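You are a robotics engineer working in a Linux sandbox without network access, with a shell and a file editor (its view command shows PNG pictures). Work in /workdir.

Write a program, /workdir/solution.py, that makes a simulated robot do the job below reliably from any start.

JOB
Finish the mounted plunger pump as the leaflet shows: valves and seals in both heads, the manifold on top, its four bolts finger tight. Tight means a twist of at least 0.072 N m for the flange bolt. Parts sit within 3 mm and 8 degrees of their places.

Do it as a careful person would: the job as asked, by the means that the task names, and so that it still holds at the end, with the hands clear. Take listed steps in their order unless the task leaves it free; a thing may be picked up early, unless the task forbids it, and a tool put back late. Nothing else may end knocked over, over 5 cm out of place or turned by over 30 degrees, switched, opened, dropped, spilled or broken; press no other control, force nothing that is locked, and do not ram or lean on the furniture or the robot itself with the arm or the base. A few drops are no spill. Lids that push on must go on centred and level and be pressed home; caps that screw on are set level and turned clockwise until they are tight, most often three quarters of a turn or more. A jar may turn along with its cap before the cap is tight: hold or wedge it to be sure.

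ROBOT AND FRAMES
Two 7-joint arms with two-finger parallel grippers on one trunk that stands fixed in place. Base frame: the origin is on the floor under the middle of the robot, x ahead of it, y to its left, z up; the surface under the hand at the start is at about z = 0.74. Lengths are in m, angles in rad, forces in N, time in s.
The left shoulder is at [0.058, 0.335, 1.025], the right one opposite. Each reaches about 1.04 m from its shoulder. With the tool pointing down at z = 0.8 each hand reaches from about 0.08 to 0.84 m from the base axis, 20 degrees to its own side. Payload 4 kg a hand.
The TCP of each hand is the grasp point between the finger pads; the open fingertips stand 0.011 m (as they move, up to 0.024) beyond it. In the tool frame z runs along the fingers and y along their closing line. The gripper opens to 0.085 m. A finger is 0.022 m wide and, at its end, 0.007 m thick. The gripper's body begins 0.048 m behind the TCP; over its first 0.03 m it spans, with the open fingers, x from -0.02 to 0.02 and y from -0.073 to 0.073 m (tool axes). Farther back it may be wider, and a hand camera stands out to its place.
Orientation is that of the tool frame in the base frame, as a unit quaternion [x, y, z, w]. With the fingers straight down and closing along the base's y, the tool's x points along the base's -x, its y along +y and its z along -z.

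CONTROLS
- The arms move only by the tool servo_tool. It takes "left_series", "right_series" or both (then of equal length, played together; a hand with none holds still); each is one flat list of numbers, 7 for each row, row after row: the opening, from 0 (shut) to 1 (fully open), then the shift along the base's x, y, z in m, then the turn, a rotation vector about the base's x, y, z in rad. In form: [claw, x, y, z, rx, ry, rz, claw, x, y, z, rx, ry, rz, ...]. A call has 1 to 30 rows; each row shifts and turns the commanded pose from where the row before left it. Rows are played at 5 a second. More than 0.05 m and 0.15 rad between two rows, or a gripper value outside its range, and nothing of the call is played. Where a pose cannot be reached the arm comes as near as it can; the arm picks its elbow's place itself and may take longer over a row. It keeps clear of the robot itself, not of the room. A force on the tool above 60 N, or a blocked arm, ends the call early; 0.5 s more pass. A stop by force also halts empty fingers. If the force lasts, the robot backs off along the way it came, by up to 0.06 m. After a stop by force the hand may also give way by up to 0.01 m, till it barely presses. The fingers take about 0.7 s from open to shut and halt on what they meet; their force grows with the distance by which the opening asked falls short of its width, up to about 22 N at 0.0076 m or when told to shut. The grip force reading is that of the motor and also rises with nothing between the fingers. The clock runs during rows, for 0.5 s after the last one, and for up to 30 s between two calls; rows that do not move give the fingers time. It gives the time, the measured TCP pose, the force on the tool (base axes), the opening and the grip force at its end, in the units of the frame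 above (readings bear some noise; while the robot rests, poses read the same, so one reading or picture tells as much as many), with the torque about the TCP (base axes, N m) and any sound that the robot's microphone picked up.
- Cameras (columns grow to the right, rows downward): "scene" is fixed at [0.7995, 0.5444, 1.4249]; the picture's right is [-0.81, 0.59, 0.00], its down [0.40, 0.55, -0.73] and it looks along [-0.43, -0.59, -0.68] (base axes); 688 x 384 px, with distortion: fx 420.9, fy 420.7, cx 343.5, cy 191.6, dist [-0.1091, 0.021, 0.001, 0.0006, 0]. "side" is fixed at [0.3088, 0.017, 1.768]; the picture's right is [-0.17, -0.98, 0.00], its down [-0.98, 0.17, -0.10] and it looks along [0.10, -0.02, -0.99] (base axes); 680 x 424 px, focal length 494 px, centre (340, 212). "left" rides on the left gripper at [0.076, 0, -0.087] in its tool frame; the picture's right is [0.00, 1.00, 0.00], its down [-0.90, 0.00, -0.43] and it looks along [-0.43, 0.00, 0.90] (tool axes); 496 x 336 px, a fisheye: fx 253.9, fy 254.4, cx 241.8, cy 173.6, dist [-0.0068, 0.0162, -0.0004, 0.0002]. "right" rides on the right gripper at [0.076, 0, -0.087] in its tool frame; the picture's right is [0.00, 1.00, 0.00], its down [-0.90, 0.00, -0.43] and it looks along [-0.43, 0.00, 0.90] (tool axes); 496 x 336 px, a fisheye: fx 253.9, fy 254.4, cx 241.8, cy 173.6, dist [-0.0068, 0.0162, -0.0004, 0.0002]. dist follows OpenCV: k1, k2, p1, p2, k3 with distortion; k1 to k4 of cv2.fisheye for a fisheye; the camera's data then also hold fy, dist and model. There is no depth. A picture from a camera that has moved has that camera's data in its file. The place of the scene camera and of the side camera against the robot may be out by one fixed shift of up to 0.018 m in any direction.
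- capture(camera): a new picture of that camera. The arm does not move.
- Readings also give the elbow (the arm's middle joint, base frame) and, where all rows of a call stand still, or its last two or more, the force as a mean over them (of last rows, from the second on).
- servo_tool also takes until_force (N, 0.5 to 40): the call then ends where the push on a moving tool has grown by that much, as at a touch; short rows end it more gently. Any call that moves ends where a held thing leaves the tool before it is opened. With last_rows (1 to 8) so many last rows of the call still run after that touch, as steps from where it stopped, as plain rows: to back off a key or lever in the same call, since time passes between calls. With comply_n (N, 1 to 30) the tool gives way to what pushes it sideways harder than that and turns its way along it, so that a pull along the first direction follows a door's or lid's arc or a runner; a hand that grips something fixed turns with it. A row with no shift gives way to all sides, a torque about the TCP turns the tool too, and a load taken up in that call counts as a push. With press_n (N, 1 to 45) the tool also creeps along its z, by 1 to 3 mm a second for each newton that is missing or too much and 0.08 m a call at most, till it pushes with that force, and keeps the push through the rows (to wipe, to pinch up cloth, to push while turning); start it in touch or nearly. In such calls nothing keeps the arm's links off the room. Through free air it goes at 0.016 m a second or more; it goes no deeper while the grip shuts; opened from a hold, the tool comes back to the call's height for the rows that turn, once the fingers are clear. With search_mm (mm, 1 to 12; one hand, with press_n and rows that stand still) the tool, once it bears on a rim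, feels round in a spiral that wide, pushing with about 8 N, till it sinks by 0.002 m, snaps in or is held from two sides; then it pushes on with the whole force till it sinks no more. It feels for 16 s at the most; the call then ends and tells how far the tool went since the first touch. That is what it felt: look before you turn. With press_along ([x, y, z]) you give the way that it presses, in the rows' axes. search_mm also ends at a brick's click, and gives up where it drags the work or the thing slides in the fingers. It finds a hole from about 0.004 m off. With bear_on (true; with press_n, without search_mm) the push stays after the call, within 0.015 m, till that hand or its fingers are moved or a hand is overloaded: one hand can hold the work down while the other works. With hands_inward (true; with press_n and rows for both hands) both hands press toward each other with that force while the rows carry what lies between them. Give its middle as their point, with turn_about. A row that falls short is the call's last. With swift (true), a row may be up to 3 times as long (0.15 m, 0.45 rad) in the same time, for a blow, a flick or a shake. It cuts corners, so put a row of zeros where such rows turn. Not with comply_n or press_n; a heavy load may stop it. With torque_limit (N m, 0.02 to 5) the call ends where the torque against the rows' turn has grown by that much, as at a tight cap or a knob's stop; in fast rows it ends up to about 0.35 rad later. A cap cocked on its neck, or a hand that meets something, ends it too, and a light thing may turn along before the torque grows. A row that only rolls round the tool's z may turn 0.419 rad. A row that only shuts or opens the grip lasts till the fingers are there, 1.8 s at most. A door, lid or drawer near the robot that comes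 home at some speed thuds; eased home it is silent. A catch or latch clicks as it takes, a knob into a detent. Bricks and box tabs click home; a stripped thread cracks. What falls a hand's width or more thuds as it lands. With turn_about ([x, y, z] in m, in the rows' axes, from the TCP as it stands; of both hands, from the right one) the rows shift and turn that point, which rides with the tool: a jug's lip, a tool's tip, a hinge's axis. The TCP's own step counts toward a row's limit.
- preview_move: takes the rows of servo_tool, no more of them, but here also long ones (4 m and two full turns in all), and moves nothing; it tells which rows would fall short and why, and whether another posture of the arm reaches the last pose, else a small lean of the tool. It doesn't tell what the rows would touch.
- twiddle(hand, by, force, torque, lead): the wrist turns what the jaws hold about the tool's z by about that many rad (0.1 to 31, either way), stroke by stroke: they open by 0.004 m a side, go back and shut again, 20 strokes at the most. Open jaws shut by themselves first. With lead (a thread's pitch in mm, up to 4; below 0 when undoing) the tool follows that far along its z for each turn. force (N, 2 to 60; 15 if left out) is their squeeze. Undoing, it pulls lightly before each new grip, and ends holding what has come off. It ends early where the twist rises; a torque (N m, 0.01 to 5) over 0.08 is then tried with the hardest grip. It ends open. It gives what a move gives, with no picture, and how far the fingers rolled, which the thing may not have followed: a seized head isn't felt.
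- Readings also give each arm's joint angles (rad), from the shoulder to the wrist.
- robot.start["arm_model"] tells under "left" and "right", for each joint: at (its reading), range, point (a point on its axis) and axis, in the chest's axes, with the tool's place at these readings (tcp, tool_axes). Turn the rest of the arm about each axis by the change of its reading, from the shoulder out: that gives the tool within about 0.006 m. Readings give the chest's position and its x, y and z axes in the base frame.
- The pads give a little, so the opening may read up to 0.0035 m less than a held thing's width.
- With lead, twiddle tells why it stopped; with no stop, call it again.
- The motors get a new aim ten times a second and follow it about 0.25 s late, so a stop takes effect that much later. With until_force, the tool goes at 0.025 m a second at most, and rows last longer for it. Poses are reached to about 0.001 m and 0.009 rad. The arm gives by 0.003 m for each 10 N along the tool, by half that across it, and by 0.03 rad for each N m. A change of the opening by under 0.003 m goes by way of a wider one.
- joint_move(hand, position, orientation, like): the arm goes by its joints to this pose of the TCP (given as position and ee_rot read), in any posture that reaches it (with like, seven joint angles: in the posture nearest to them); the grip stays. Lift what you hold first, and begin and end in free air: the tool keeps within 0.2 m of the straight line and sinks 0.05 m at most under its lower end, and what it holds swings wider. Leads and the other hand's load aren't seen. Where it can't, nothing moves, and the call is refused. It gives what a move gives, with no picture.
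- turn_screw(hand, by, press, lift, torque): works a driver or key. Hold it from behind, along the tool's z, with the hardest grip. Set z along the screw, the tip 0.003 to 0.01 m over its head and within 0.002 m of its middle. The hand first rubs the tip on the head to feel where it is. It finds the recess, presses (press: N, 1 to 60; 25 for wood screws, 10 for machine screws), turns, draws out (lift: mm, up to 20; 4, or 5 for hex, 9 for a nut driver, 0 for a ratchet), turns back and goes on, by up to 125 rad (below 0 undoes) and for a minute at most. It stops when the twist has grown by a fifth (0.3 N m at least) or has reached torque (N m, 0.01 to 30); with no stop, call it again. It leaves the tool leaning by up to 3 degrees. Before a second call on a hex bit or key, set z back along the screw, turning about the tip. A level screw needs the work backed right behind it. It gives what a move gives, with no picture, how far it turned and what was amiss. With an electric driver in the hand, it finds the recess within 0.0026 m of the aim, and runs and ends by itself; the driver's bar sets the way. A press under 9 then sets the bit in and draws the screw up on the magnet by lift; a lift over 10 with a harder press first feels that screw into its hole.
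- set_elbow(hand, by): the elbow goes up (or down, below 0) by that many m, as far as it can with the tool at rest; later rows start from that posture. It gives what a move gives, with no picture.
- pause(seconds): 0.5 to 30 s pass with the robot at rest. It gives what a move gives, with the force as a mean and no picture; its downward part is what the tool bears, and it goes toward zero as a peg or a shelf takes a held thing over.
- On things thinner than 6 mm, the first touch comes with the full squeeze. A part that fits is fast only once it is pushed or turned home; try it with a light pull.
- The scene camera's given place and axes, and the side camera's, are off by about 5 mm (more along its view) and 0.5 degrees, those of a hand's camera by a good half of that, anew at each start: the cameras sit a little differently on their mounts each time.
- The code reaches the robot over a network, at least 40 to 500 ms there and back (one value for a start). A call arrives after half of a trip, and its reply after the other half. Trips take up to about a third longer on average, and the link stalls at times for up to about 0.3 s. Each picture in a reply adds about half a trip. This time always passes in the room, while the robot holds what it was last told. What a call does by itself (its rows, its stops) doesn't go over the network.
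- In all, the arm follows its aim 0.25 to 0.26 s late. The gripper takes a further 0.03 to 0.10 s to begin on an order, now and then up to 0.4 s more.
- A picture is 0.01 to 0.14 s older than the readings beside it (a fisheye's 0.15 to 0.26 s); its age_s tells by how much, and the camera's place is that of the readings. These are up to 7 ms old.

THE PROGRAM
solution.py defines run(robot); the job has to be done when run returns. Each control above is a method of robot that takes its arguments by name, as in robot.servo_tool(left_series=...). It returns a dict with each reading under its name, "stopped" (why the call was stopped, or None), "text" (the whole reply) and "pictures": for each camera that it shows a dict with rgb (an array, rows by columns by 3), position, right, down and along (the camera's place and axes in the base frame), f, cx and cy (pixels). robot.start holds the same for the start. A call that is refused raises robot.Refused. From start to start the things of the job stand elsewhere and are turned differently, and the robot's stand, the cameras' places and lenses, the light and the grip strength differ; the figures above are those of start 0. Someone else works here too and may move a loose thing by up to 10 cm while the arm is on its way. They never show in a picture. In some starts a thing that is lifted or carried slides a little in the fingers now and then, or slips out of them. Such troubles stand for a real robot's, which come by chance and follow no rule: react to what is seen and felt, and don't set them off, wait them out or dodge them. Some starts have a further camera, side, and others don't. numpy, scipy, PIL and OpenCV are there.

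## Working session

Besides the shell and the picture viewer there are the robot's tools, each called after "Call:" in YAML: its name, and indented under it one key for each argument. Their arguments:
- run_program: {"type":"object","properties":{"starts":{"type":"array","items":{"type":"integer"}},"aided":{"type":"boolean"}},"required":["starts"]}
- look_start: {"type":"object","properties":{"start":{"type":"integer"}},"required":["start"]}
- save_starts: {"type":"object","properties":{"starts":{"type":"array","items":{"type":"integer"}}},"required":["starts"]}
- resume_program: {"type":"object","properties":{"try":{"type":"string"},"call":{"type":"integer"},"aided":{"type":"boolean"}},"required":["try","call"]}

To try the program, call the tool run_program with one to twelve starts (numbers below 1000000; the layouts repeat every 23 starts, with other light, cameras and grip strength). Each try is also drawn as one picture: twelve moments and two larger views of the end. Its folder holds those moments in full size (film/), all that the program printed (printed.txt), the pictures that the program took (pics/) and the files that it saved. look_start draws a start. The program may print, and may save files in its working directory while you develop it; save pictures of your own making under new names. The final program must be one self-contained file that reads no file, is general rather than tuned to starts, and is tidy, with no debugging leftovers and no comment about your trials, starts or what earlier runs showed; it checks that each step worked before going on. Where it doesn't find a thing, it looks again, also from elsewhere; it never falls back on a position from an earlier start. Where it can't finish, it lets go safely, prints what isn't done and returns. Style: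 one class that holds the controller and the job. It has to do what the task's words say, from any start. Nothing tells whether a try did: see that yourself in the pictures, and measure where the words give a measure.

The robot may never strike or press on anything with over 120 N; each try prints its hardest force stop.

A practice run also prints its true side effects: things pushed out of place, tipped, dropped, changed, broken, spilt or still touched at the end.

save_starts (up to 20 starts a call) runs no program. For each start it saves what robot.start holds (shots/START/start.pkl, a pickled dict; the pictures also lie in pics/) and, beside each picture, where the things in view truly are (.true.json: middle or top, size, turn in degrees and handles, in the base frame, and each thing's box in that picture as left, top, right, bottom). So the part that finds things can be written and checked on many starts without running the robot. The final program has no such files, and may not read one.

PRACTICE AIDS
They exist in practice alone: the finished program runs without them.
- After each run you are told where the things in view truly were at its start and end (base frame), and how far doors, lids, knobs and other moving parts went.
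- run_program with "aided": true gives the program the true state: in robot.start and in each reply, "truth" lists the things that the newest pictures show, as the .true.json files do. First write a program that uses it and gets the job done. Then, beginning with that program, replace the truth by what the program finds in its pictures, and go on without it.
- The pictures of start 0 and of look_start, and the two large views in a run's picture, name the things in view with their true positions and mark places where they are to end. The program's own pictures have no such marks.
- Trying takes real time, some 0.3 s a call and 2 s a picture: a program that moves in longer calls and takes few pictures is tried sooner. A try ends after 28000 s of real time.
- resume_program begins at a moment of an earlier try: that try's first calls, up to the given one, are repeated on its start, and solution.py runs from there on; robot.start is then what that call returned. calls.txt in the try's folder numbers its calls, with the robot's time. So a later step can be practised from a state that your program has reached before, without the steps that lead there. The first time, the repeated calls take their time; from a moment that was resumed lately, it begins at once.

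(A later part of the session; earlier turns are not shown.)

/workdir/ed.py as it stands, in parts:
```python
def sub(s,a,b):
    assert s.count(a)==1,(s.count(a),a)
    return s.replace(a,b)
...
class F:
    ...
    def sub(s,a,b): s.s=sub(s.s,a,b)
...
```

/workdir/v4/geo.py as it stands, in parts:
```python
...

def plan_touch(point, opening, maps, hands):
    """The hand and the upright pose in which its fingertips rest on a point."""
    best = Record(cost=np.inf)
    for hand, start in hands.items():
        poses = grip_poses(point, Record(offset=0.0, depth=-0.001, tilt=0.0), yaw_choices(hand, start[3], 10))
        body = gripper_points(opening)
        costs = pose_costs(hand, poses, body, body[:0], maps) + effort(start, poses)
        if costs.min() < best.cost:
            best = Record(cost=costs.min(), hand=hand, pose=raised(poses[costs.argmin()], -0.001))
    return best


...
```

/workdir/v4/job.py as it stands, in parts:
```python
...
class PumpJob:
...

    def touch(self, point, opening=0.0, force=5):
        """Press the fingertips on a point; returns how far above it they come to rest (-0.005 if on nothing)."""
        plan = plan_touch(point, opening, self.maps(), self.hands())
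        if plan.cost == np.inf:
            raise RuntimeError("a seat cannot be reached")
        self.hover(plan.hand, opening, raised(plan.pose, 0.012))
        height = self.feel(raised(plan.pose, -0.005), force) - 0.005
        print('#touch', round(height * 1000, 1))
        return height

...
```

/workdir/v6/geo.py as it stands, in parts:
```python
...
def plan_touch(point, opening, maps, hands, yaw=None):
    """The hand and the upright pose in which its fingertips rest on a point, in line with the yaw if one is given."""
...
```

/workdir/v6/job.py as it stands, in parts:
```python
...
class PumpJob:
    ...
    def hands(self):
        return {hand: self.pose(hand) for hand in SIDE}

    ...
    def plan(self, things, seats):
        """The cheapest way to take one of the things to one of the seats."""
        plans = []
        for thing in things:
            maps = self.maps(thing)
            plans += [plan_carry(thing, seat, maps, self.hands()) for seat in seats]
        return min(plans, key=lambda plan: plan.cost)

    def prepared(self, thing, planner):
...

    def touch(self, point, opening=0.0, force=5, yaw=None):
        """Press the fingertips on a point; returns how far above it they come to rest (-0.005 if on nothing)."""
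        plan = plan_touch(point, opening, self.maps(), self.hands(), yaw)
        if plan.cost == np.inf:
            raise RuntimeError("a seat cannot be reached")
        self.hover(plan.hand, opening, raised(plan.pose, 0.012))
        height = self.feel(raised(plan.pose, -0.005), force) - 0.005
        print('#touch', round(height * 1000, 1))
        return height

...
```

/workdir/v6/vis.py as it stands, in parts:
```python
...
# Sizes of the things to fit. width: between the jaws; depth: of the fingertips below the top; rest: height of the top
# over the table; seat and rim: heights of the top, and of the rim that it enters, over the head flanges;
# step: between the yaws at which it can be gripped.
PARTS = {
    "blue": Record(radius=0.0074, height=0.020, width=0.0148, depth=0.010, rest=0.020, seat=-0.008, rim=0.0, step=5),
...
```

```bash
cd /workdir && sed -n 109,612p geo.py
```

```text
@lru_cache
def side_points(kind, levels):
    """Points on the sides of an upright thing, in its own frame, at so many levels from its foot to its top."""
    rims = [(rim_points(part.outline, 0.008), height) for part in SOLIDS[kind]
            for height in np.linspace(-SIZES[kind].height, part.top, levels)]
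    return np.vstack([np.c_[rim, np.full(len(rim), height)] for rim, height in rims])


def surface_points(thing):
    """Points on the sides of a thing where it stands, lifted just off the table."""
    return turned(side_points(thing.kind, 4), thing.pose[3]) + thing.pose[:3] + (0, 0, 0.0005)


def gap_between(thing, other):
    """About how far apart two things are."""
    return np.linalg.norm(surface_points(thing)[:, None] - surface_points(other), axis=-1).min()


def hidden(maps, margin, eyes, point):
    """Whether something stands within the margin of the line from each eye to the point."""
    toward = eyes - point
    toward = toward / toward[..., 2:]
    line = point[..., None, :] + np.arange(0.004, 0.11, 0.006)[:, None] * toward[..., None, :]
    index = map_index(line)
    return ((maps[margin][index] > line[..., 2]) & (maps["under", margin][index] < line[..., 2])).any(-1)


# ---------------------------------------------------------------- the arms
# A hand's pose is (x, y, z, yaw, tilt): the point between the fingertips, the turn about the vertical (not wrapped),
# and the lean about the closing line. At yaw 0 and tilt 0 the fingers point down and the camera is nearest the robot.

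def tool_axes(pose):
    cy, sy, ct, st = np.cos(pose[..., 3]), np.sin(pose[..., 3]), np.cos(pose[..., 4]), np.sin(pose[..., 4])
    return np.stack([np.stack([-ct * cy, -ct * sy, -st], -1), np.stack([-sy, cy, 0 * cy], -1),
                     np.stack([st * cy, st * sy, -ct], -1)], -1)


def raised(pose, by):
    return pose + np.multiply.outer(by, (0, 0, 1, 0, 0))


def wrist_offset(hand, poses):
    return poses[..., :3] - (TIP + 0.3095) * tool_axes(poses)[..., 2] - SHOULDER[hand]


def reach_slack(hand, poses):
    """How far (m) each pose lies within the arm's reach and away from the other, parked arm; below 0 it does not."""
    fingers, wrist = tool_axes(poses)[..., 2], wrist_offset(hand, poses)
    level, span = np.hypot(wrist[..., 0], wrist[..., 1]), np.linalg.norm(wrist, axis=-1)
    bearing = np.arctan2(wrist[..., 1], wrist[..., 0])
    roll = SIDE[hand] * (poses[..., 3] - bearing)
    pitch = np.arctan2(wrist[..., 2], level) - np.arccos(np.clip((span ** 2 - 0.0782) / (0.6288 * span), -1, 1))
    forearm = np.stack([np.cos(pitch) * np.cos(bearing), np.cos(pitch) * np.sin(bearing), np.sin(pitch)], -1)
    bend = np.arccos((forearm * fingers).sum(-1))
    across = np.minimum(SIDE[hand] * poses[..., 1], SIDE[hand] * (wrist[..., 1] + SHOULDER[hand][1]))
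    return np.min([0.712 - span, span - 0.255, level - 0.2, across + 0.27,
                   0.1 * (roll - 0.05), 0.1 * (5.55 - roll), 0.1 * (1.98 - bend)], 0)


def nearer_hand(point):
    return "left" if point[1] > 0 else "right"


def yaw_choices(hand, first, degrees):
    """Yaws so many degrees apart over all that the wrist may roll through."""
    yaws = wrapped(first) + np.radians(np.arange(-720, 721, degrees))
    return yaws[(SIDE[hand] * yaws > -1.4) & (SIDE[hand] * yaws < 6.4)]


def rim_points(corners, spacing):
    """Points along the edges of a polygon."""
    return np.vstack([np.linspace(a, b, int(np.linalg.norm(b - a) / spacing) + 2)[1:]
                      for a, b in zip(corners, np.roll(corners, 1, 0))])


def slab_points(profile, x0, x1, spacing):
    """Points on the rim of a slab that has the profile (y, z) from x0 to x1."""
    rim = rim_points(np.array(profile, float), spacing)
    return np.vstack([np.c_[np.full(len(rim), x), rim] for x in np.linspace(x0, x1, int((x1 - x0) / spacing) + 2)])


@lru_cache
def gripper_points(opening):
    """Points on the gripper, the wrist and their fittings, in tool axes from the point between the fingertips."""
    h = opening / 2
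    finger = np.vstack([
        slab_points([(h, 0), (h + 0.0075, 0), (h + 0.008, -0.016), (h + 0.015, -0.022), (h + 0.022, -0.04),
                     (h, -0.04)], -FINGER / 2, FINGER / 2, 0.007),
        slab_points([(h + 0.001, -0.039), (h + 0.014, -0.039), (0.022, -0.1), (0.007, -0.1)], -0.0198, 0.0198, 0.012),
        slab_points([(h + 0.014, -0.042), (h + 0.027, -0.045), (h + 0.031, -0.051), (0.065, -0.09), (0.065, -0.105),
                     (0.03, -0.105)], -0.014, 0.014, 0.01)])
    wrist = [np.c_[disc(radius), np.full(20, z)] for z, radius in
             [(-0.102, 0.0375), (-0.13, 0.0375), *((z, 0.05) for z in np.arange(-0.16, -0.34, -0.03))]]
    return np.vstack([finger, finger * (1, -1, 1), *wrist,
                      slab_points(box(-0.03, 0.03, -0.102, -0.072), -0.02, 0.02, 0.015),
                      slab_points(box(-0.022, 0.022, -0.159, -0.094), 0.04, 0.115, 0.02),
                      slab_points(box(-0.046, 0.046, -0.185, -0.155), 0.04, 0.075, 0.03),
                      slab_points(box(-0.02, 0.02, -0.15, -0.106), -0.057, -0.037, 0.015)])


def finger_tips(opening):
    points = gripper_points(opening)
    return points[points[:, 2] > -0.01]


def body_points(poses, body):
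    return body @ tool_axes(poses).swapaxes(-1, -2) + poses[:, None, :3]


def headroom(heights, poses, body):
    """For each pose, the least height of the body's points over what stands below them."""
    points = body_points(np.atleast_2d(poses), body)
    return (points[..., 2] - height_at(heights, points)).min(1)


def lift_needed(maps, poses, body):
    """How far each pose has to rise before the hand may travel sideways."""
    return np.maximum(0.012 - headroom(maps["stop"], poses, body), 0)


def pose_costs(hand, poses, body, load, maps):
    """Cost of working at each pose and leaving it upward with the load: tight spots and full stretch cost more."""
    costs = np.full(len(poses), np.inf)
    ok = np.flatnonzero(reach_slack(hand, poses) > 0)
    ok = ok[headroom(maps[0], poses[ok], body[::9]) > 0.0004]
    for margin, cost in MARGINS.items():
        ok = ok[headroom(maps[margin], poses[ok], body) > 0.0004]
        costs[ok] = cost
    ok = np.flatnonzero(costs < np.inf)
    above = raised(poses[ok], lift_needed(maps, poses[ok], np.vstack([body, load])))
    slack = np.minimum(reach_slack(hand, poses[ok]), reach_slack(hand, above))
    costs[ok] += np.where(slack > 0, np.maximum(0.02 - slack, 0) * 50, np.inf)
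    return costs


def between(stops, step, turn):
    """Poses along straight lines through the stops, no further apart than step and turn."""
    legs = []
    for start, end in zip(stops[:-1], stops[1:]):
        count = int(max(np.linalg.norm((end - start)[:3]) / step, np.linalg.norm((end - start)[3:]) / turn)) + 1
        legs.append(np.linspace(start, end, count + 1)[1:])
    return legs


def find_route(hand, start, goal, body, maps):
    """The shortest of a few ways from start to goal that stays in reach and clear of everything, or None."""
    def up_to(pose, height):
        steps = raised(pose, np.linspace(0, max(height - pose[2], 0), 12))
        return steps[max(np.cumprod(reach_slack(hand, steps) > 0.002).sum() - 1, 0)]

    middle = (start[:2] + goal[:2]) / 2
    home = np.array([0.42, 0.2 * SIDE[hand]])
    spots = [point + share * (home - point) for point in (start[:2], middle, goal[:2]) for share in (0, 0.3, 0.6, 1)]
    routes = [[start, goal]]
    for height in TABLE + np.array([0.06, 0.10, 0.13, 0.16, 0.19, 0.23, 0.29]):
        first, last = up_to(start, height), up_to(goal, height)
        routes.append([start, first, last, goal])
        routes += [[start, first, np.r_[spot, height, start[3:]], np.r_[spot, height, goal[3:]], last, goal]
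                   for spot in spots]
    routes.sort(key=lambda stops: np.linalg.norm(np.diff(stops, axis=0)[:, :3], axis=1).sum() + 0.02 * len(stops))
    allowance = min(reach_slack(hand, start), 0) - 0.001
    for stops in routes:
        path = np.vstack(between(stops, 0.012, 0.08))
        if (reach_slack(hand, path).min() > allowance and headroom(maps["route"], path[::4], body).min() > 0.006
                and headroom(maps["route"], path, body).min() > 0.006):
            return [stop for stop, before in zip(stops[1:], stops) if np.abs(stop - before).max() > 1e-6]
    return None


def look_poses(hand, point, maps, body, near, eyes, farther):
    """Free poses from which the hand's camera sees the point, best first.

    Good ones are close, steep, little turned from the pose near, and well apart from the eyes that saw it before.
    """
    yaw, tilt, back, aside, distance = (values.ravel() for values in np.meshgrid(
        yaw_choices(hand, near[3], 20), (-0.25, 0, 0.25, 0.5),
        (-0.05, 0.15, 0.35), (-0.6, -0.3, 0, 0.3, 0.6), farther + np.array([0.15, 0.18, 0.21, 0.25, 0.3, 0.36])))
    poses = np.c_[np.zeros((len(yaw), 3)), yaw, tilt]
    axes = tool_axes(poses)
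    in_tool = np.c_[-np.sin(back) * np.cos(aside), np.sin(aside), np.cos(back) * np.cos(aside)]
    ray = np.einsum("nij,nj->ni", axes, in_tool)
    eye = point - distance[:, None] * ray
    poses[:, :3] = eye - axes @ CAMERA
    costs = 10 * distance + 8 * (1 + ray[:, 2]) + 0.5 * aside ** 2
    costs += 0.4 * np.abs(yaw - near[3]) + np.abs(tilt - near[4])
    for other in eyes:
        apart = np.arccos(np.clip(ray @ (point - other) / np.linalg.norm(point - other), -1, 1))
        costs += 8 * np.maximum(0.5 - apart, 0)
    ok = np.flatnonzero((reach_slack(hand, poses) > 0.005) & (ray[:, 2] < -0.6))
    costs[ok] += 5 * hidden(maps, 0, eye[ok], point) + 2 * hidden(maps, 7, eye[ok], point + (0, 0, 0.002))
    ok = ok[np.argsort(costs[ok])]
    for begin in range(0, len(ok), 60):
        batch = poses[ok[begin:begin + 60]]
        yield from batch[lift_needed(maps, batch, body) == 0]


# ---------------------------------------------------------------- grips
# A grip tells how a hand holds an upright thing: the hand's tilt, its turn against the thing, the offset of the
# fingertips from the thing's middle along the hand's heading, their depth below its top, the thing's width between
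# them, the opening to come with, and the skew by which the closing jaws will turn the thing.

def grip_poses(top, grip, yaws):
    yaws = np.atleast_1d(yaws)
    return np.c_[top[0] + grip.offset * np.cos(yaws), top[1] + grip.offset * np.sin(yaws),
                 np.full(len(yaws), top[2] - grip.depth), yaws, np.full(len(yaws), grip.tilt)]


def load_points(kind, grip):
    """Points on the underside of a held thing, in tool axes from the point between the fingertips."""
    pose = grip_poses(np.zeros(3), grip, grip.turn)[0]
    return (side_points(kind, 1) - pose[:3]) @ tool_axes(pose)


def grips(width, degrees, gaps, holds, skew=0.0):
    """Grips for each hand, tilt either way, gap beside the thing and hold (turn, offset, depth, cost), best first."""
    tilts = np.radians(sorted({side * angle for angle in degrees for side in (1, -1)}))
    return sorted((Record(hand=hand, tilt=tilt, turn=turn, offset=offset, depth=depth, width=width, skew=skew,
                          opening=width + 2 * gap, cost=cost + 5 * abs(tilt) + 150 * (0.007 - gap) + 2 * abs(skew))
                   for hand, tilt, gap, (turn, offset, depth, cost) in product(SIDE, tilts, gaps, holds)),
                  key=lambda grip: grip.cost)


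def tube_holds(spots, weight):
    """Holds across the manifold's tube at these distances from its point of balance."""
    return [(side * np.pi / 2, side * (MANIFOLD.balance + spot), MANIFOLD.depth, weight * abs(spot))
            for side in (1, -1) for spot in spots]


def corner_drop(tilt):
    """How far the lower corner of a leaning fingertip lies below its middle."""
    return FINGER / 2 * abs(np.sin(tilt))


def lying_grips(kind, width, degrees, gaps, spots, lifts=(0.002, 0.004), skew=0.0):
    """Grips on a fallen part at these spots (turn, offset, cost), the fingertips' corners at these lifts."""
    holds = [(turn, offset, SIZES[kind].height - lift, cost + 100 * lift)
             for (turn, offset, cost), lift in product(spots, lifts)]
    choices = grips(width, degrees, gaps, holds, skew)
    for grip in choices:
        grip.depth -= corner_drop(grip.tilt)
    return choices


def span(kind):
    """How wide a thing may be between the jaws when they come from any side."""
    return SPAN if kind in FALLEN or kind in ASKEW else SIZES[kind].width


def fallen_valve_grips(kind):
    """Grips across a fallen valve's middle, or a little off it from any side."""
    size = SIZES[kind]
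    choices = lying_grips(kind, size.width, (0, 15, 30), (0.007, 0.004), [(0.0, 0.0, 0.0), (np.pi, 0.0, 0.0)])
    for turn in np.radians(np.arange(0, 180, 30)):
        width = size.width * abs(np.cos(turn)) + PARTS[upright(kind)].height * np.sin(turn)
        spots = [(turn + half, offset, 200 * abs(offset))
                 for half, offset in product((0, np.pi), (0.004, -0.004, 0.008, -0.008))]
        choices += lying_grips(kind, width, (0, 20, 40), (0.003,), spots)
    return choices


def fallen_bolt_grips(kind):
    """Grips on a fallen bolt's head or shank, which need not be square to it."""
    choices = []
    for skew, along in product(np.radians((0, 25, -25, 50, -50)), (-0.005, 0.016, 0.028)):
        width = (SIZES[kind].width if along < 0 else SHANK) / np.cos(skew) + FINGER * abs(np.tan(skew))
        spots = [(turn, along * np.cos(turn), 60 * abs(along)) for turn in (0, np.pi)]
        choices += lying_grips(kind, width, (0, 15, 30, 45), (0.004,), spots, (0.0014,), skew)
    return choices


def carrying_grips(kind):
    """Grips for carrying a thing as it rests, best first."""
    size = SIZES[kind]
    if kind == "manifold":
        return grips(size.width, (0, 8, 15, 22), (0.007, 0.004), tube_holds((0, 0.012, -0.008), 60))
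    if kind in FALLEN:
        choices = fallen_valve_grips(kind) if upright(kind) in VALVES else fallen_bolt_grips(kind)
        return sorted(choices, key=lambda grip: grip.cost)
    holds = [(np.pi / 2, offset, depth, 200 * abs(offset) + 300 * (size.depth - depth))
             for offset in (0, 0.005, -0.005) for depth in (size.depth, 0.004 if kind == "seal" else 0.006)]
    return grips(span(kind), (0, 8, 15, 22, 30, 38, 45), (0.007, 0.004), holds)


def tipping_grips(kind):
    """Slanting grips that tip a part a quarter turn toward upright when the hand leans over the other way.

    The hand leans less toward its camera's side, where the camera would meet the table.
    """
    size = SIZES[kind]
    holds = ([(turn, 0.0, size.height - lift, 100 * lift) for turn, lift in product((0, np.pi), (0.0085, 0.0105))]
             if kind in FALLEN else [(0.0, 0.0, size.depth, 0.0)])
    slanting = grips(size.width, (45,), (0.007, 0.004), holds)
    for grip in slanting:
        grip.tilt -= np.radians(7)
    return [grip for grip in slanting if kind in INVERTED or grip.tilt * np.cos(grip.turn) > 0]


def tipped(kind, grip):
    """What a tipping grip is to the part once that is tipped."""
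    size, side = SIZES[kind], np.sign(grip.tilt)
    if kind in INVERTED:
        return Record(hand=grip.hand, tilt=grip.tilt - side * np.pi / 2, turn=np.arccos(side), width=grip.width,
                      offset=side * (size.height - grip.depth - NECK), depth=size.radius + side * grip.offset)
    return Record(hand=grip.hand, tilt=grip.tilt - side * size.rise, turn=np.pi / 2, width=grip.width,
                  offset=side * (size.height / 2 - grip.depth), depth=NECK + side * grip.offset)


def sliding_grips(kind):
    size = SIZES[kind]
    if kind == "manifold":
        spots = (0, 0.025, -0.02, 0.05, -0.045, 0.075, 0.1)
        return grips(size.width, (0, 15, 30), (0.007,), tube_holds(spots, 20))
    holds = [(0.0, offset, size.height - 0.0108, 0.0) for offset in (0.0025, -0.0025) if upright(kind) in VALVES]
    return [grip for grip in grips(span(kind), (45, 55, 60), (0.005, 0.002), holds) if grip.offset * grip.tilt < 0]


def pick_poses(thing, grip, maps):
    """Poses at which the grip can be taken, and their costs; those like one that has missed cost more."""
    square = thing.pose[3] + grip.turn
    poses = grip_poses(thing.pose, grip, yaw_choices(grip.hand, square, SIZES[thing.kind].step))
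    poses[:, 3] += grip.skew
    costs = pose_costs(grip.hand, poses, gripper_points(grip.opening), load_points(thing.kind, grip), maps)
    costs[headroom(maps[0], poses, finger_tips(grip.width + 0.002)) < 0] = np.inf
    for missed in maps.get("missed", ()):
        costs += 6 * (np.linalg.norm(poses[:, :3] - missed[:3], axis=1) < 0.02) * np.cos(poses[:, 3] - missed[3]) ** 4
    if thing.kind == "bolt":
        costs += 4 * np.abs(wrapped(poses[:, 3] - square, np.pi / 3))
    if thing.kind == "manifold" and thing.pose[2] < LOOSE_TOP:
        sides = surface_points(thing)
        costs += min((cost for margin, cost in MARGINS.items()
                      if margin and height_at(maps[margin], sides).max() < KERB + 0.001), default=np.inf)
    return poses, costs


def seat_poses(seat, grip, maps):
    """Poses at which the held thing is in its seat, or as deep as the fingertips allow, and their costs."""
    yaws = yaw_choices(grip.hand, seat.pose[3] + grip.turn, max(SIZES[seat.kind].step, 10))
    poses = grip_poses(seat.pose, grip, yaws)
    poses[:, 2] = np.maximum(poses[:, 2], seat.floor + 0.001 + corner_drop(grip.tilt))
    return poses, pose_costs(grip.hand, poses, gripper_points(grip.width + 0.006), load_points(seat.kind, grip), maps)


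def effort(start, poses):
    """Cost of the way from start to each of the poses."""
    return 0.1 * np.abs(poses[:, 3] - start[3]) + np.linalg.norm(poses[:, :3] - start[:3], axis=1)


def plan_carry(thing, seat, maps, hands):
    """The cheapest grip with which one of the hands takes the thing to the seat, with the pose to take it at.

    With the thing itself for the seat, it is the cheapest grip for just lifting it.
    """
    best = Record(cost=np.inf, thing=thing, seat=seat)
    tipping = seat.kind != thing.kind
    if tipping and seat.kind != TIPPED.get(thing.kind):
        return best
    for grip in (tipping_grips if tipping else carrying_grips)(thing.kind):
        if grip.cost >= best.cost:
            break
        picks, costs = pick_poses(thing, grip, maps)
        if costs.min() == np.inf:
            continue
        hold = tipped(thing.kind, grip) if tipping else grip
        seats, seat_costs = (picks, costs) if seat is thing else seat_poses(seat, hold, maps)
        costs = costs + grip.cost + effort(hands[grip.hand], picks)
        costs += (seat_costs + 0.1 * np.abs(seats[:, 3] - picks[:, 3:4])).min(1)
        if costs.min() < best.cost:
            pose = picks[costs.argmin()]
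            best = Record(cost=costs.min(), thing=thing, seat=seat, grip=grip, entry=pose, pose=pose)
    return best


def taking_cost(thing, maps):
    """The cost of taking a thing with the plainest grips."""
    return min(pick_poses(thing, grip, maps)[1].min() for grip in carrying_grips(thing.kind)[:4])


def tipping_cost(part, maps):
    """The cost of standing a fallen part up where it lies."""
    def cost(grip):
        taking = pick_poses(part, grip, maps)[1].min()
        return taking if taking == np.inf else taking + seat_poses(seat, tipped(part.kind, grip), maps)[1].min()

    kind = upright(part.kind)
    seat = Record(kind=kind, pose=np.r_[part.pose[:2], TABLE + PARTS[kind].rest, 0], floor=TABLE)
    return min(map(cost, tipping_grips(part.kind)[:8]))


def place_cost(thing, place, maps):
    """The cost of leaving a thing at a place and of taking it on from there."""
    if place.kind not in FALLEN:
        return taking_cost(place, maps)
    laying = tipping_grips(thing.kind) if thing.kind in INVERTED else []
    return tipping_cost(place, maps) + min((seat_poses(place, tipped(thing.kind, grip), maps)[1].min()
                                            for grip in laying), default=0)


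def free_places(thing, kind, near, maps, avoid):
    """A few seats on bare table near a point, away from the points to avoid, where a thing can wait as that kind."""
    bare = np.uint8(maps[0] < TABLE + 0.001)
    bare[map_index(np.reshape(avoid, (-1, 3)))] = 0
    room = MAP_STEP * cv2.distanceTransform(bare, cv2.DIST_L2, 3)
    spots = grid((*near, TABLE + SIZES[kind].rest), 0.36, 0.03).reshape(-1, 3)
    places = []
    for yaw in np.radians(np.arange(0, 360, 15 if kind == "manifold" else 45 if kind in FALLEN else 360)):
        gaps = height_at(room, spots[:, None] + turned(side_points(kind, 1), yaw)).min(1)
        costs = (5 * np.linalg.norm(spots[:, :2] - near, axis=1) - 40 * np.minimum(gaps, 0.08)
                 + 3 * np.abs(spots[:, 0] - 0.45))
        places += [Record(kind=kind, pose=np.r_[spot, yaw], floor=TABLE, cost=cost)
                   for spot, cost in zip(spots[gaps > 0.015], costs[gaps > 0.015])]
    best = []
    for place in sorted(places, key=lambda place: place.cost)[:120]:
        if len(best) == 8 and place.cost >= best[-1].cost:
            break
        place.cost += place_cost(thing, place, maps)
        best = sorted([*best, place], key=lambda place: place.cost)[:8]
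    return best


def free_shifts(thing, maps):
    """Ways to slide a thing over the table to where it is easily gripped: cost, direction and shift, best first."""
    shifts, sides = [], surface_points(thing)
    for length, direction in product((0.025, 0.04, 0.06, 0.08), np.radians(np.arange(0, 360, 5))):
        shift = turned([length, 0, 0], direction)
        if leeway(maps, sides + np.arange(0.004, length + 0.004, 0.004)[:, None, None] * shift / length, 2) > 0:
            moved = Record(kind=thing.kind, pose=thing.pose + np.r_[shift, 0])
            shifts.append((taking_cost(moved, maps) + 20 * length, direction, shift))
    return sorted(shifts, key=lambda shift: shift[0])


def plan_slide(thing, maps, hands):
    """The cheapest way to slide a thing out of a tight spot.

    The hand comes down on the manifold and draws it aside; it reaches for a valve along the table and draws it back.
    """
    best, choices = Record(cost=np.inf, thing=thing), sliding_grips(thing.kind)
    across = thing.kind == "manifold"
    for later, direction, shift in free_shifts(thing, maps) if choices else []:
        for grip in choices:
            if later + grip.cost >= best.cost:
                break
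            yaws = yaw_choices(grip.hand, *((thing.pose[3] + grip.turn, 360) if across else (direction, 180)))
            poses, body = grip_poses(thing.pose, grip, yaws), gripper_points(grip.opening)
            poses = poses[reach_slack(grip.hand, poses) > 0]
            poses = poses[np.array([leeway(maps, points, 0) > 0 for points in body_points(poses, body)], bool)]
            if not len(poses):
                continue
            ends = poses + np.r_[shift, 0, 0]
            entries = poses if across else ends
            costs = np.maximum(*(pose_costs(grip.hand, at, body, body[:0], maps) for at in (entries, ends)))
            costs += later + grip.cost + effort(hands[grip.hand], poses)
            for cost, entry, pose, end in zip(costs, entries, poses, ends):
                if cost < best.cost:
                    swept = body_points(np.linspace(pose, end, 30), body)
                    snug, wide = leeway(maps, swept, 0), leeway(maps, swept, 2)
                    cost += 1000 * max(0.003 - snug, 0) + 2 * (wide < 0) if snug > 0 else np.inf
                if cost < best.cost:
                    best = Record(cost=cost, thing=thing, grip=grip, entry=entry, pose=pose, shift=shift)
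    return best


def low_points(plan):
    """Where the hand comes down among the loose things on its way to a planned grip."""
    points = body_points(np.linspace(plan.entry, plan.pose, 5), gripper_points(plan.grip.opening))
    return points[points[..., 2] < LOOSE_TOP + 0.01]


def plan_touch(point, opening, maps, hands, yaw=None):
    """The hand and the upright pose in which its fingertips rest on a point, in line with the yaw if one is given."""
    best = Record(cost=np.inf)
    for hand, start in hands.items():
        yaws = yaw_choices(hand, start[3], 10)
        poses = grip_poses(point, Record(offset=0.0, depth=-0.001, tilt=0.0), yaws)
        body = gripper_points(opening)
        costs = pose_costs(hand, poses, body, body[:0], maps) + effort(start, poses)
        costs += 0 if yaw is None else 10 * np.sin(yaws - yaw) ** 2
        if costs.min() < best.cost:
            best = Record(cost=costs.min(), hand=hand, pose=raised(poses[costs.argmin()], -0.001))
    return best


def plan_strokes(bolt, maps):
    """The hand, the pose to begin each stroke at, and the stroke (whole flats, clockwise) for turning a bolt."""
    best = Record(cost=np.inf)
    for hand in SIDE:
        square = bolt.pose[3] + np.pi / 2
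        yaws = yaw_choices(hand, square, 10)
        poses = grip_poses(bolt.pose, Record(offset=0.0, depth=0.0065, tilt=0.0), yaws)
        costs = pose_costs(hand, poses, gripper_points(PARTS["bolt"].width + 0.009), np.zeros((0, 3)), maps)
        for first, flats in product(np.flatnonzero(np.abs(wrapped(yaws - square, np.pi / 3)) < 0.01), (3, 2, 1)):
            if first >= 6 * flats:
                cost = costs[first - 6 * flats:first + 1].max() + 3 / flats + abs(bolt.pose[1] - SHOULDER[hand][1])
                cost += 0.02 * abs(yaws[first])
                if cost < best.cost:
                    best = Record(cost=cost, hand=hand, pose=poses[first], stroke=flats * np.pi / 3)
    return best


def is_seated(pose, seat):
    """Whether a part at that pose lies well within what its seat allows; the manifold may be up at one end only."""
    aside, high = np.linalg.norm((pose - seat.pose)[:2]), pose[2] - seat.pose[2]
    if seat.kind == "manifold":
        aside, high = aside + HEAD_OFFSET * abs(wrapped(pose[3] - seat.pose[3])), 2 * high
    return aside < 0.0028 and high < 0.0018
```

```bash
cd /workdir && grep -n "\.rim\b\|\.balance\|\.rise\b\|\.skew\|\.step\b" vis.py parts.py geo.py job.py | cut -c1-110; sed -n 76,160p vis.py; sed -n 186,242p vis.py; sed -n 303,373p vis.py
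```

```text
geo.py:333:    return [(side * np.pi / 2, side * (MANIFOLD.balance + spot), MANIFOLD.depth, weight * abs(spot)
geo.py:412:    return Record(hand=grip.hand, tilt=grip.tilt - side * size.rise, turn=np.pi / 2, width=grip.wid
geo.py:428:    poses = grip_poses(thing.pose, grip, yaw_choices(grip.hand, square, SIZES[thing.kind].step))
geo.py:429:    poses[:, 3] += grip.skew
geo.py:445:    yaws = yaw_choices(grip.hand, seat.pose[3] + grip.turn, max(SIZES[seat.kind].step, 10))


def wrapped(angle, period=2 * np.pi):
    return (angle + period / 2) % period - period / 2


def ramp(values, low, high):
    return np.clip((values - low) / (high - low), 0, 1)


def make_view(picture, hand, opening):
    u, _, vt = np.linalg.svd(np.array([picture[k] for k in ("right", "down", "along")]).T)
    rgb = picture["rgb"].astype(np.float32)
    rows, cols = np.indices(rgb.shape[:2])
    aside = np.abs(cols - picture["cx"])
    clear = (rows < 190) | (aside > 110 + 1.3 * (rows - 190)) | ((rows < 275) & (aside < 850 * opening - 3))
    clear &= np.hypot(rows - picture["cy"], cols - picture["cx"]) < 270
    red, green, blue = np.moveaxis(rgb + 4, -1, 0)
    wooden = clear & (red > 1.15 * green) & (red < 1.8 * green) & (green > 1.2 * blue) & (green > 40)
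    wood = np.median(rgb[wooden], 0) if wooden.sum() > 500 else (150, 110, 75)
    return Record(
        hand=hand, rgb=picture["rgb"], wood=np.float32(wood), clear=clear,
        eye=np.array(picture["position"], float), axes=u @ vt, focal=np.array([picture["f"], picture["fy"]]),
        centre=np.array([picture["cx"], picture["cy"]]), dist=np.array(picture["dist"], float))


def softened(view):
    """The picture with its grain evened out, for finding edges."""
    return cv2.GaussianBlur(16 * np.sqrt(np.float32(view.rgb) + 4), (0, 0), 0.7)


def remounted(view, mount):
    """The view with its camera shifted and turned, in its own axes, by the six numbers of mount."""
    moved = Record(**vars(view))
    moved.eye = view.eye + view.axes @ mount[:3]
    moved.axes = view.axes @ Rotation.from_rotvec(mount[3:]).as_matrix()
    return moved


def project(view, points):
    local = (points - view.eye) @ view.axes
    radius = np.hypot(local[..., 0], local[..., 1]) + 1e-12
    angle = np.arctan2(radius, local[..., 2])
    bent = angle * np.polyval([*view.dist[::-1], 1.0], angle * angle)
    return local[..., :2] * (bent / radius)[..., None] * view.focal + view.centre


def grid(centre, half, step):
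    """Points of a level plane through centre: rows run along x, columns along y."""
    half = np.broadcast_to(half, 2)
    x, y = (centre[i] + step * np.arange(-round(half[i] / step), round(half[i] / step) + 1) for i in (0, 1))
    return np.stack(np.broadcast_arrays(x[:, None], y[None], centre[2]), -1)


def plane_pixels(view, plane):
    """Pixels of a grid's points, interpolated between every fourth of them."""
    rows, cols = plane.shape[:2]
    corner, step = plane[0, 0], plane[1, 0, 0] - plane[0, 0, 0]
    x, y = (corner[i] + step * (4 * np.arange(-1, n // 4 + 2) + 1.5) for i, n in enumerate((rows, cols)))
    coarse = project(view, np.stack(np.broadcast_arrays(x[:, None], y[None], corner[2]), -1))
    return cv2.resize(coarse.astype(np.float32), None, fx=4, fy=4)[4:rows + 4, 4:cols + 4]


def sample(image, pixels):
    return cv2.remap(image, pixels.astype(np.float32), None, cv2.INTER_CUBIC)


def tones(view, pixels):
    """The colours at these pixels against that of the wood (logarithms of red, green and blue)."""
    return sample(np.log((np.float32(view.rgb) + 4) / (view.wood + 4)), pixels)


def is_clear(view, pixels):
    """Which pixels lie in the picture and off the fingers."""
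    return sample(np.float32(view.clear), pixels) > 0.9


def sight(view, plane, pixels):
    """How well the view shows each point of a plane: 0 where it does not, more when near and from above."""
    height = view.eye[2] - plane[0, 0, 2]
    squared = (plane[:, :1, 0] - view.eye[0]) ** 2 + (plane[:1, :, 1] - view.eye[1]) ** 2 + height ** 2
    squared = squared.astype(np.float32)
    return is_clear(view, pixels) * (float(height) ** 2 / squared) ** 2 / np.sqrt(squared)


    return np.c_[np.array(centre) + radius * normal, normal]


def oval_flange(waist, end, hole):
    """Outline of a two-bolt flange whose holes lie along x."""
    slant = np.arccos((waist - end) / HOLE_OFFSET)
    normal = np.array([np.cos(slant), np.sin(slant)])
    side = np.linspace(waist * normal, end * normal + (HOLE_OFFSET, 0), 14)
    quarter = np.vstack([arc(hole, 10, (HOLE_OFFSET, 0), 0, np.pi), arc(end, 7, (HOLE_OFFSET, 0), 0, slant),
                         arc(waist, 3, (0, 0), slant, np.pi / 2), np.c_[side, np.tile(normal, (14, 1))]])
    return np.vstack([quarter * (a, b, a, b) for a in (1, -1) for b in (1, -1)])


def both_ends(outline):
    return np.vstack([outline + (0, side * HEAD_OFFSET, 0, 0) for side in (1, -1)])


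def flange_middles(pose):
    """The middles of the two flanges of the pump or the manifold at that pose."""
    return pose[:3] + turned([(0, -HEAD_OFFSET, 0), (0, HEAD_OFFSET, 0)], pose[3])


def polygon(corners, apothem):
    """Outline of a regular polygon with one flat facing x."""
    along = np.linspace(-0.8, 0.8, 48 // corners) * apothem * np.tan(np.pi / corners)
    flat = np.c_[np.full_like(along, apothem), along, np.ones_like(along), np.zeros_like(along)]
    return np.vstack([spun(flat, 2 * np.pi * k / corners) for k in range(corners)])


def spun(outline, yaw):
    return np.c_[turned(outline[:, :2], yaw), turned(outline[:, 2:], yaw)]


MANIFOLD_OUTLINE = oval_flange(0.0174, 0.0092, 0.00435)
HEAD_OUTLINE = np.vstack([MANIFOLD_OUTLINE, arc(0.0088, 40)])
BLOCK_OUTLINE = np.vstack([polygon(4, 0.045), *(arc(0.0046, 12, hole) for hole in BLOCK_HOLES)])


def mean_edge_field(views, plane):
    fields, weights = zip(*(edge_field(view, plane) for view in views))
    return sum(f * w for f, w in zip(fields, weights)) / (sum(weights) + 0.7)


def placed(outline, pose):
    """Points and normals of an outline laid level at pose (x, y, z, yaw)."""
    flat = np.zeros((len(outline), 1))
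    return turned(np.c_[outline[:, :2], flat], pose[3]) + pose[:3], turned(np.c_[outline[:, 2:], flat], pose[3])


def find_flange_pair(views, outline, centre, half):
    """Best pose of two flanges a head's distance apart on the plane through centre, and its score."""
    step = 0.0015
    plane = grid(centre, half, step)
    field = mean_edge_field(views, plane)
    rim = int(HEAD_OFFSET / step) + 1
    rows, cols = field.shape
    best = (None, -1.0)
def calibrate(views, pump):
    """Fit the pump's pose and both cameras' mounts: first to the middles of the two heads, then to their edges.

    Returns the pose, the mounts, and for each view the share of the better seen head's edges that fit.
    """
    def heads(numbers):
        return flange_middles(np.r_[numbers[:2], FLANGE, numbers[2]])

    def mounts(numbers):
        return {"left": numbers[3:9], "right": numbers[9:]}

    def misses(numbers):
        return np.concatenate([(numbers - guess) / spread, *(
            project(remounted(view, mounts(numbers)[view.hand]), heads(numbers)[end]) - pixel
            for view, end, pixel in middles)])

    def scene(numbers):
        points, normals = placed(both_ends(HEAD_OUTLINE), np.r_[numbers[:2], FLANGE, numbers[2]])
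        return [(remounted(view, mounts(numbers)[view.hand]), points, normals) for view in views]

    guess = np.r_[pump[[0, 1, 3]], np.zeros(12)]
    spread = np.array([0.01, 0.01, 0.03] + 2 * [0.003, 0.003, 0.005, 0.005, 0.005, 0.005])
    middles = []
    for view, (end, head) in product(views, enumerate(heads(guess))):
        seen, score = find_outline([view], HEAD_OUTLINE, head, 0.05, [pump[3]], 0.001)
        if score > 0.3:
            middles.append((view, end, project(view, seen[:3])))
    rough = least_squares(misses, guess, x_scale=spread, loss="cauchy", f_scale=3).x
    numbers, found = fit_edges(scene, rough, spread, (4, 3, 2, 1.5))
    shares = np.reshape(found, (len(views), 2, -1)).mean(2).max(1)
    return np.r_[numbers[:2], FLANGE, numbers[2]], mounts(numbers), shares


def mean_tone(views, plane):
    """The tones of a plane's points, as means over the views."""
    total, weights = 0.0, 1e-3
    for view in views:
        pixels = plane_pixels(view, plane)
        weight = sight(view, plane, pixels)[..., None]
        total, weights = total + weight * tones(view, pixels), weights + weight
    return total / weights


def find_outline(views, outline, centre, half, yaws, step=0.0015):
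    """Best pose of an outline on the plane through centre, and its score."""
    plane = grid(centre, half, step)
    field = mean_edge_field(views, plane)
    peaks = [cv2.minMaxLoc(match(field, spun(outline, yaw), step)) for yaw in yaws]
    best = np.argmax([peak[1] for peak in peaks])
    col, row = peaks[best][3]
    return np.r_[plane[row, col], yaws[best]], peaks[best][1]


def find_leaflet(views, centre, half):
    """Pose of the leaflet's front edge, where paper begins behind wood, and its score."""
    step = 0.004
    plane = grid(centre, half, step)
    tone = mean_tone(views, plane)
    paper = np.minimum(ramp(tone[..., 2], 0.3, 0.6), ramp(tone[..., 2] - tone[..., 0], 0.15, 0.3))
    best = (None, -1.0)
    for yaw in np.radians(np.arange(-60, 61, 1.5)):
        x, y, _ = np.moveaxis(turned(grid((0, 0, 0), 0.27, step), -yaw), -1, 0)
        inside = np.abs(y) < 0.21
        behind, before = inside & (x > 0) & (x < 0.016), inside & (x < 0) & (x > -0.016)
        beside = ~inside & (np.abs(y) < 0.26) & (x > 0) & (x < 0.016)
        kernel = behind / behind.sum() - before / before.sum() - 0.5 * beside / beside.sum()
        scores = cv2.filter2D(paper, -1, kernel, borderType=cv2.BORDER_CONSTANT) * (plane[..., 0] > centre[0])
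        _, score, _, (col, row) = cv2.minMaxLoc(scores)
        if score > best[1]:
            best = (np.r_[plane[row, col], yaw], score)
    return best
```

```bash
cd /workdir && python3 - <<'E'
import re
from ed import F
s=open('vis.py').read()
s=re.sub(r' rim=0\.\d+,','',s)
s='''"""Finishes a mounted plunger pump: suction valves, delivery valves, port seals, the manifold and its four bolts.

The hand cameras find the pump and the loose parts by their outlines and colours. Grips and routes are planned on height
maps of the table. Each part is felt into its seat and checked by touch or sight before the next one is taken.
"""
'''+s
open('vis.py','w').write(s)
with F('vis.py') as f:
    f.sub('''# over the table; seat and rim: heights of the top, and of the rim that it enters, over the head flanges;
# step: between the yaws at which it can be gripped.
''','''# over the table; seat: of the top over the head flanges once fitted; step: between the yaws at which it can be gripped.
''')
    f.sub('''def make_view(picture, hand, opening):
''','''# ---------------------------------------------------------------- pictures and outlines

def make_view(picture, hand, opening):
    """A hand camera's picture with its geometry, the colour of the table in it, and the pixels off the fingers."""
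''')
with F('geo.py') as f:
    f.sub('''def plan_touch(point, opening, maps, hands, yaw=None):
    """The hand and the upright pose in which its fingertips rest on a point, in line with the yaw if one is given."""
''','''def plan_touch(point, opening, maps, hands):
    """The hand and the upright pose in which its fingertips rest on a point."""
''')
    f.sub('''        costs += 0 if yaw is None else 10 * np.sin(yaws - yaw) ** 2
''','')
with F('job.py') as f:
    f.sub('def touch(self, point, opening=0.0, force=5, yaw=None):','def touch(self, point, opening=0.0, force=5):')
    f.sub('self.hands(), yaw)\n        if plan.cost == np.inf:\n            raise RuntimeError("a seat','self.hands())\n        if plan.cost == np.inf:\n            raise RuntimeError("a seat')
E
sh mk.sh; python3 strip.py; sed -n 24,40p vis.py; grep -n "plan_touch\|self.touch(" job.py | cut -c1-120; grep -n "rim\b" parts.py job.py | cut -c1-100
```

```text
1912 lines
BLOCK_TOP = TABLE + 0.028
BLOCK_HOLES = [(x, y) for x in (0.024, -0.024) for y in (0.024, -0.024)]

# Sizes of the things to fit. width: between the jaws; depth: of the fingertips below the top; rest: height of the top
# over the table; seat: of the top over the head flanges once fitted; step: between the yaws at which it can be gripped.
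PARTS = {
    "blue": Record(radius=0.0074, height=0.020, width=0.0148, depth=0.010, rest=0.020, seat=-0.008, step=5),
    "white": Record(radius=0.0084, height=0.019, width=0.0168, depth=0.0095, rest=0.019, seat=0.011, step=5),
    "seal": Record(radius=0.0124, height=0.005, width=0.025, depth=0.0055, rest=0.016, seat=0.005, step=5),
    "bolt": Record(radius=0.0072, height=0.042, width=0.0133, depth=0.011, rest=0.042, seat=0.041, step=5),
}
MANIFOLD = Record(height=0.024, width=0.015, depth=0.014, rest=0.024, seat=0.024, step=360, balance=-0.038)
SHANK = 0.008
# Parts that lie on their side. Their pose is over a point NECK from their top end, with x toward their foot.
# pieces: colour, length and radius of each; rise: the angle that stands them up.
FALLEN = {
    "fallen blue": Record(width=0.0148, height=0.0148, rest=0.0148, step=360, rise=np.pi / 2,
548:        plan = plan_touch(point, opening, self.maps(), self.hands())
566:        high = self.touch(seat.pose, opening)
571:        high = self.touch(np.r_[seat.pose[:2], FLANGE])
581:            high = self.touch(np.r_[seat.pose[:2], FLANGE + PARTS["white"].seat])
593:            highs.append(self.touch(end, force=10))
678:            bolt.pose[2] += self.touch(bolt.pose[:3])
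job.py:410:        """Put the held thing into its seat, feeling for it where the thing comes down on
```

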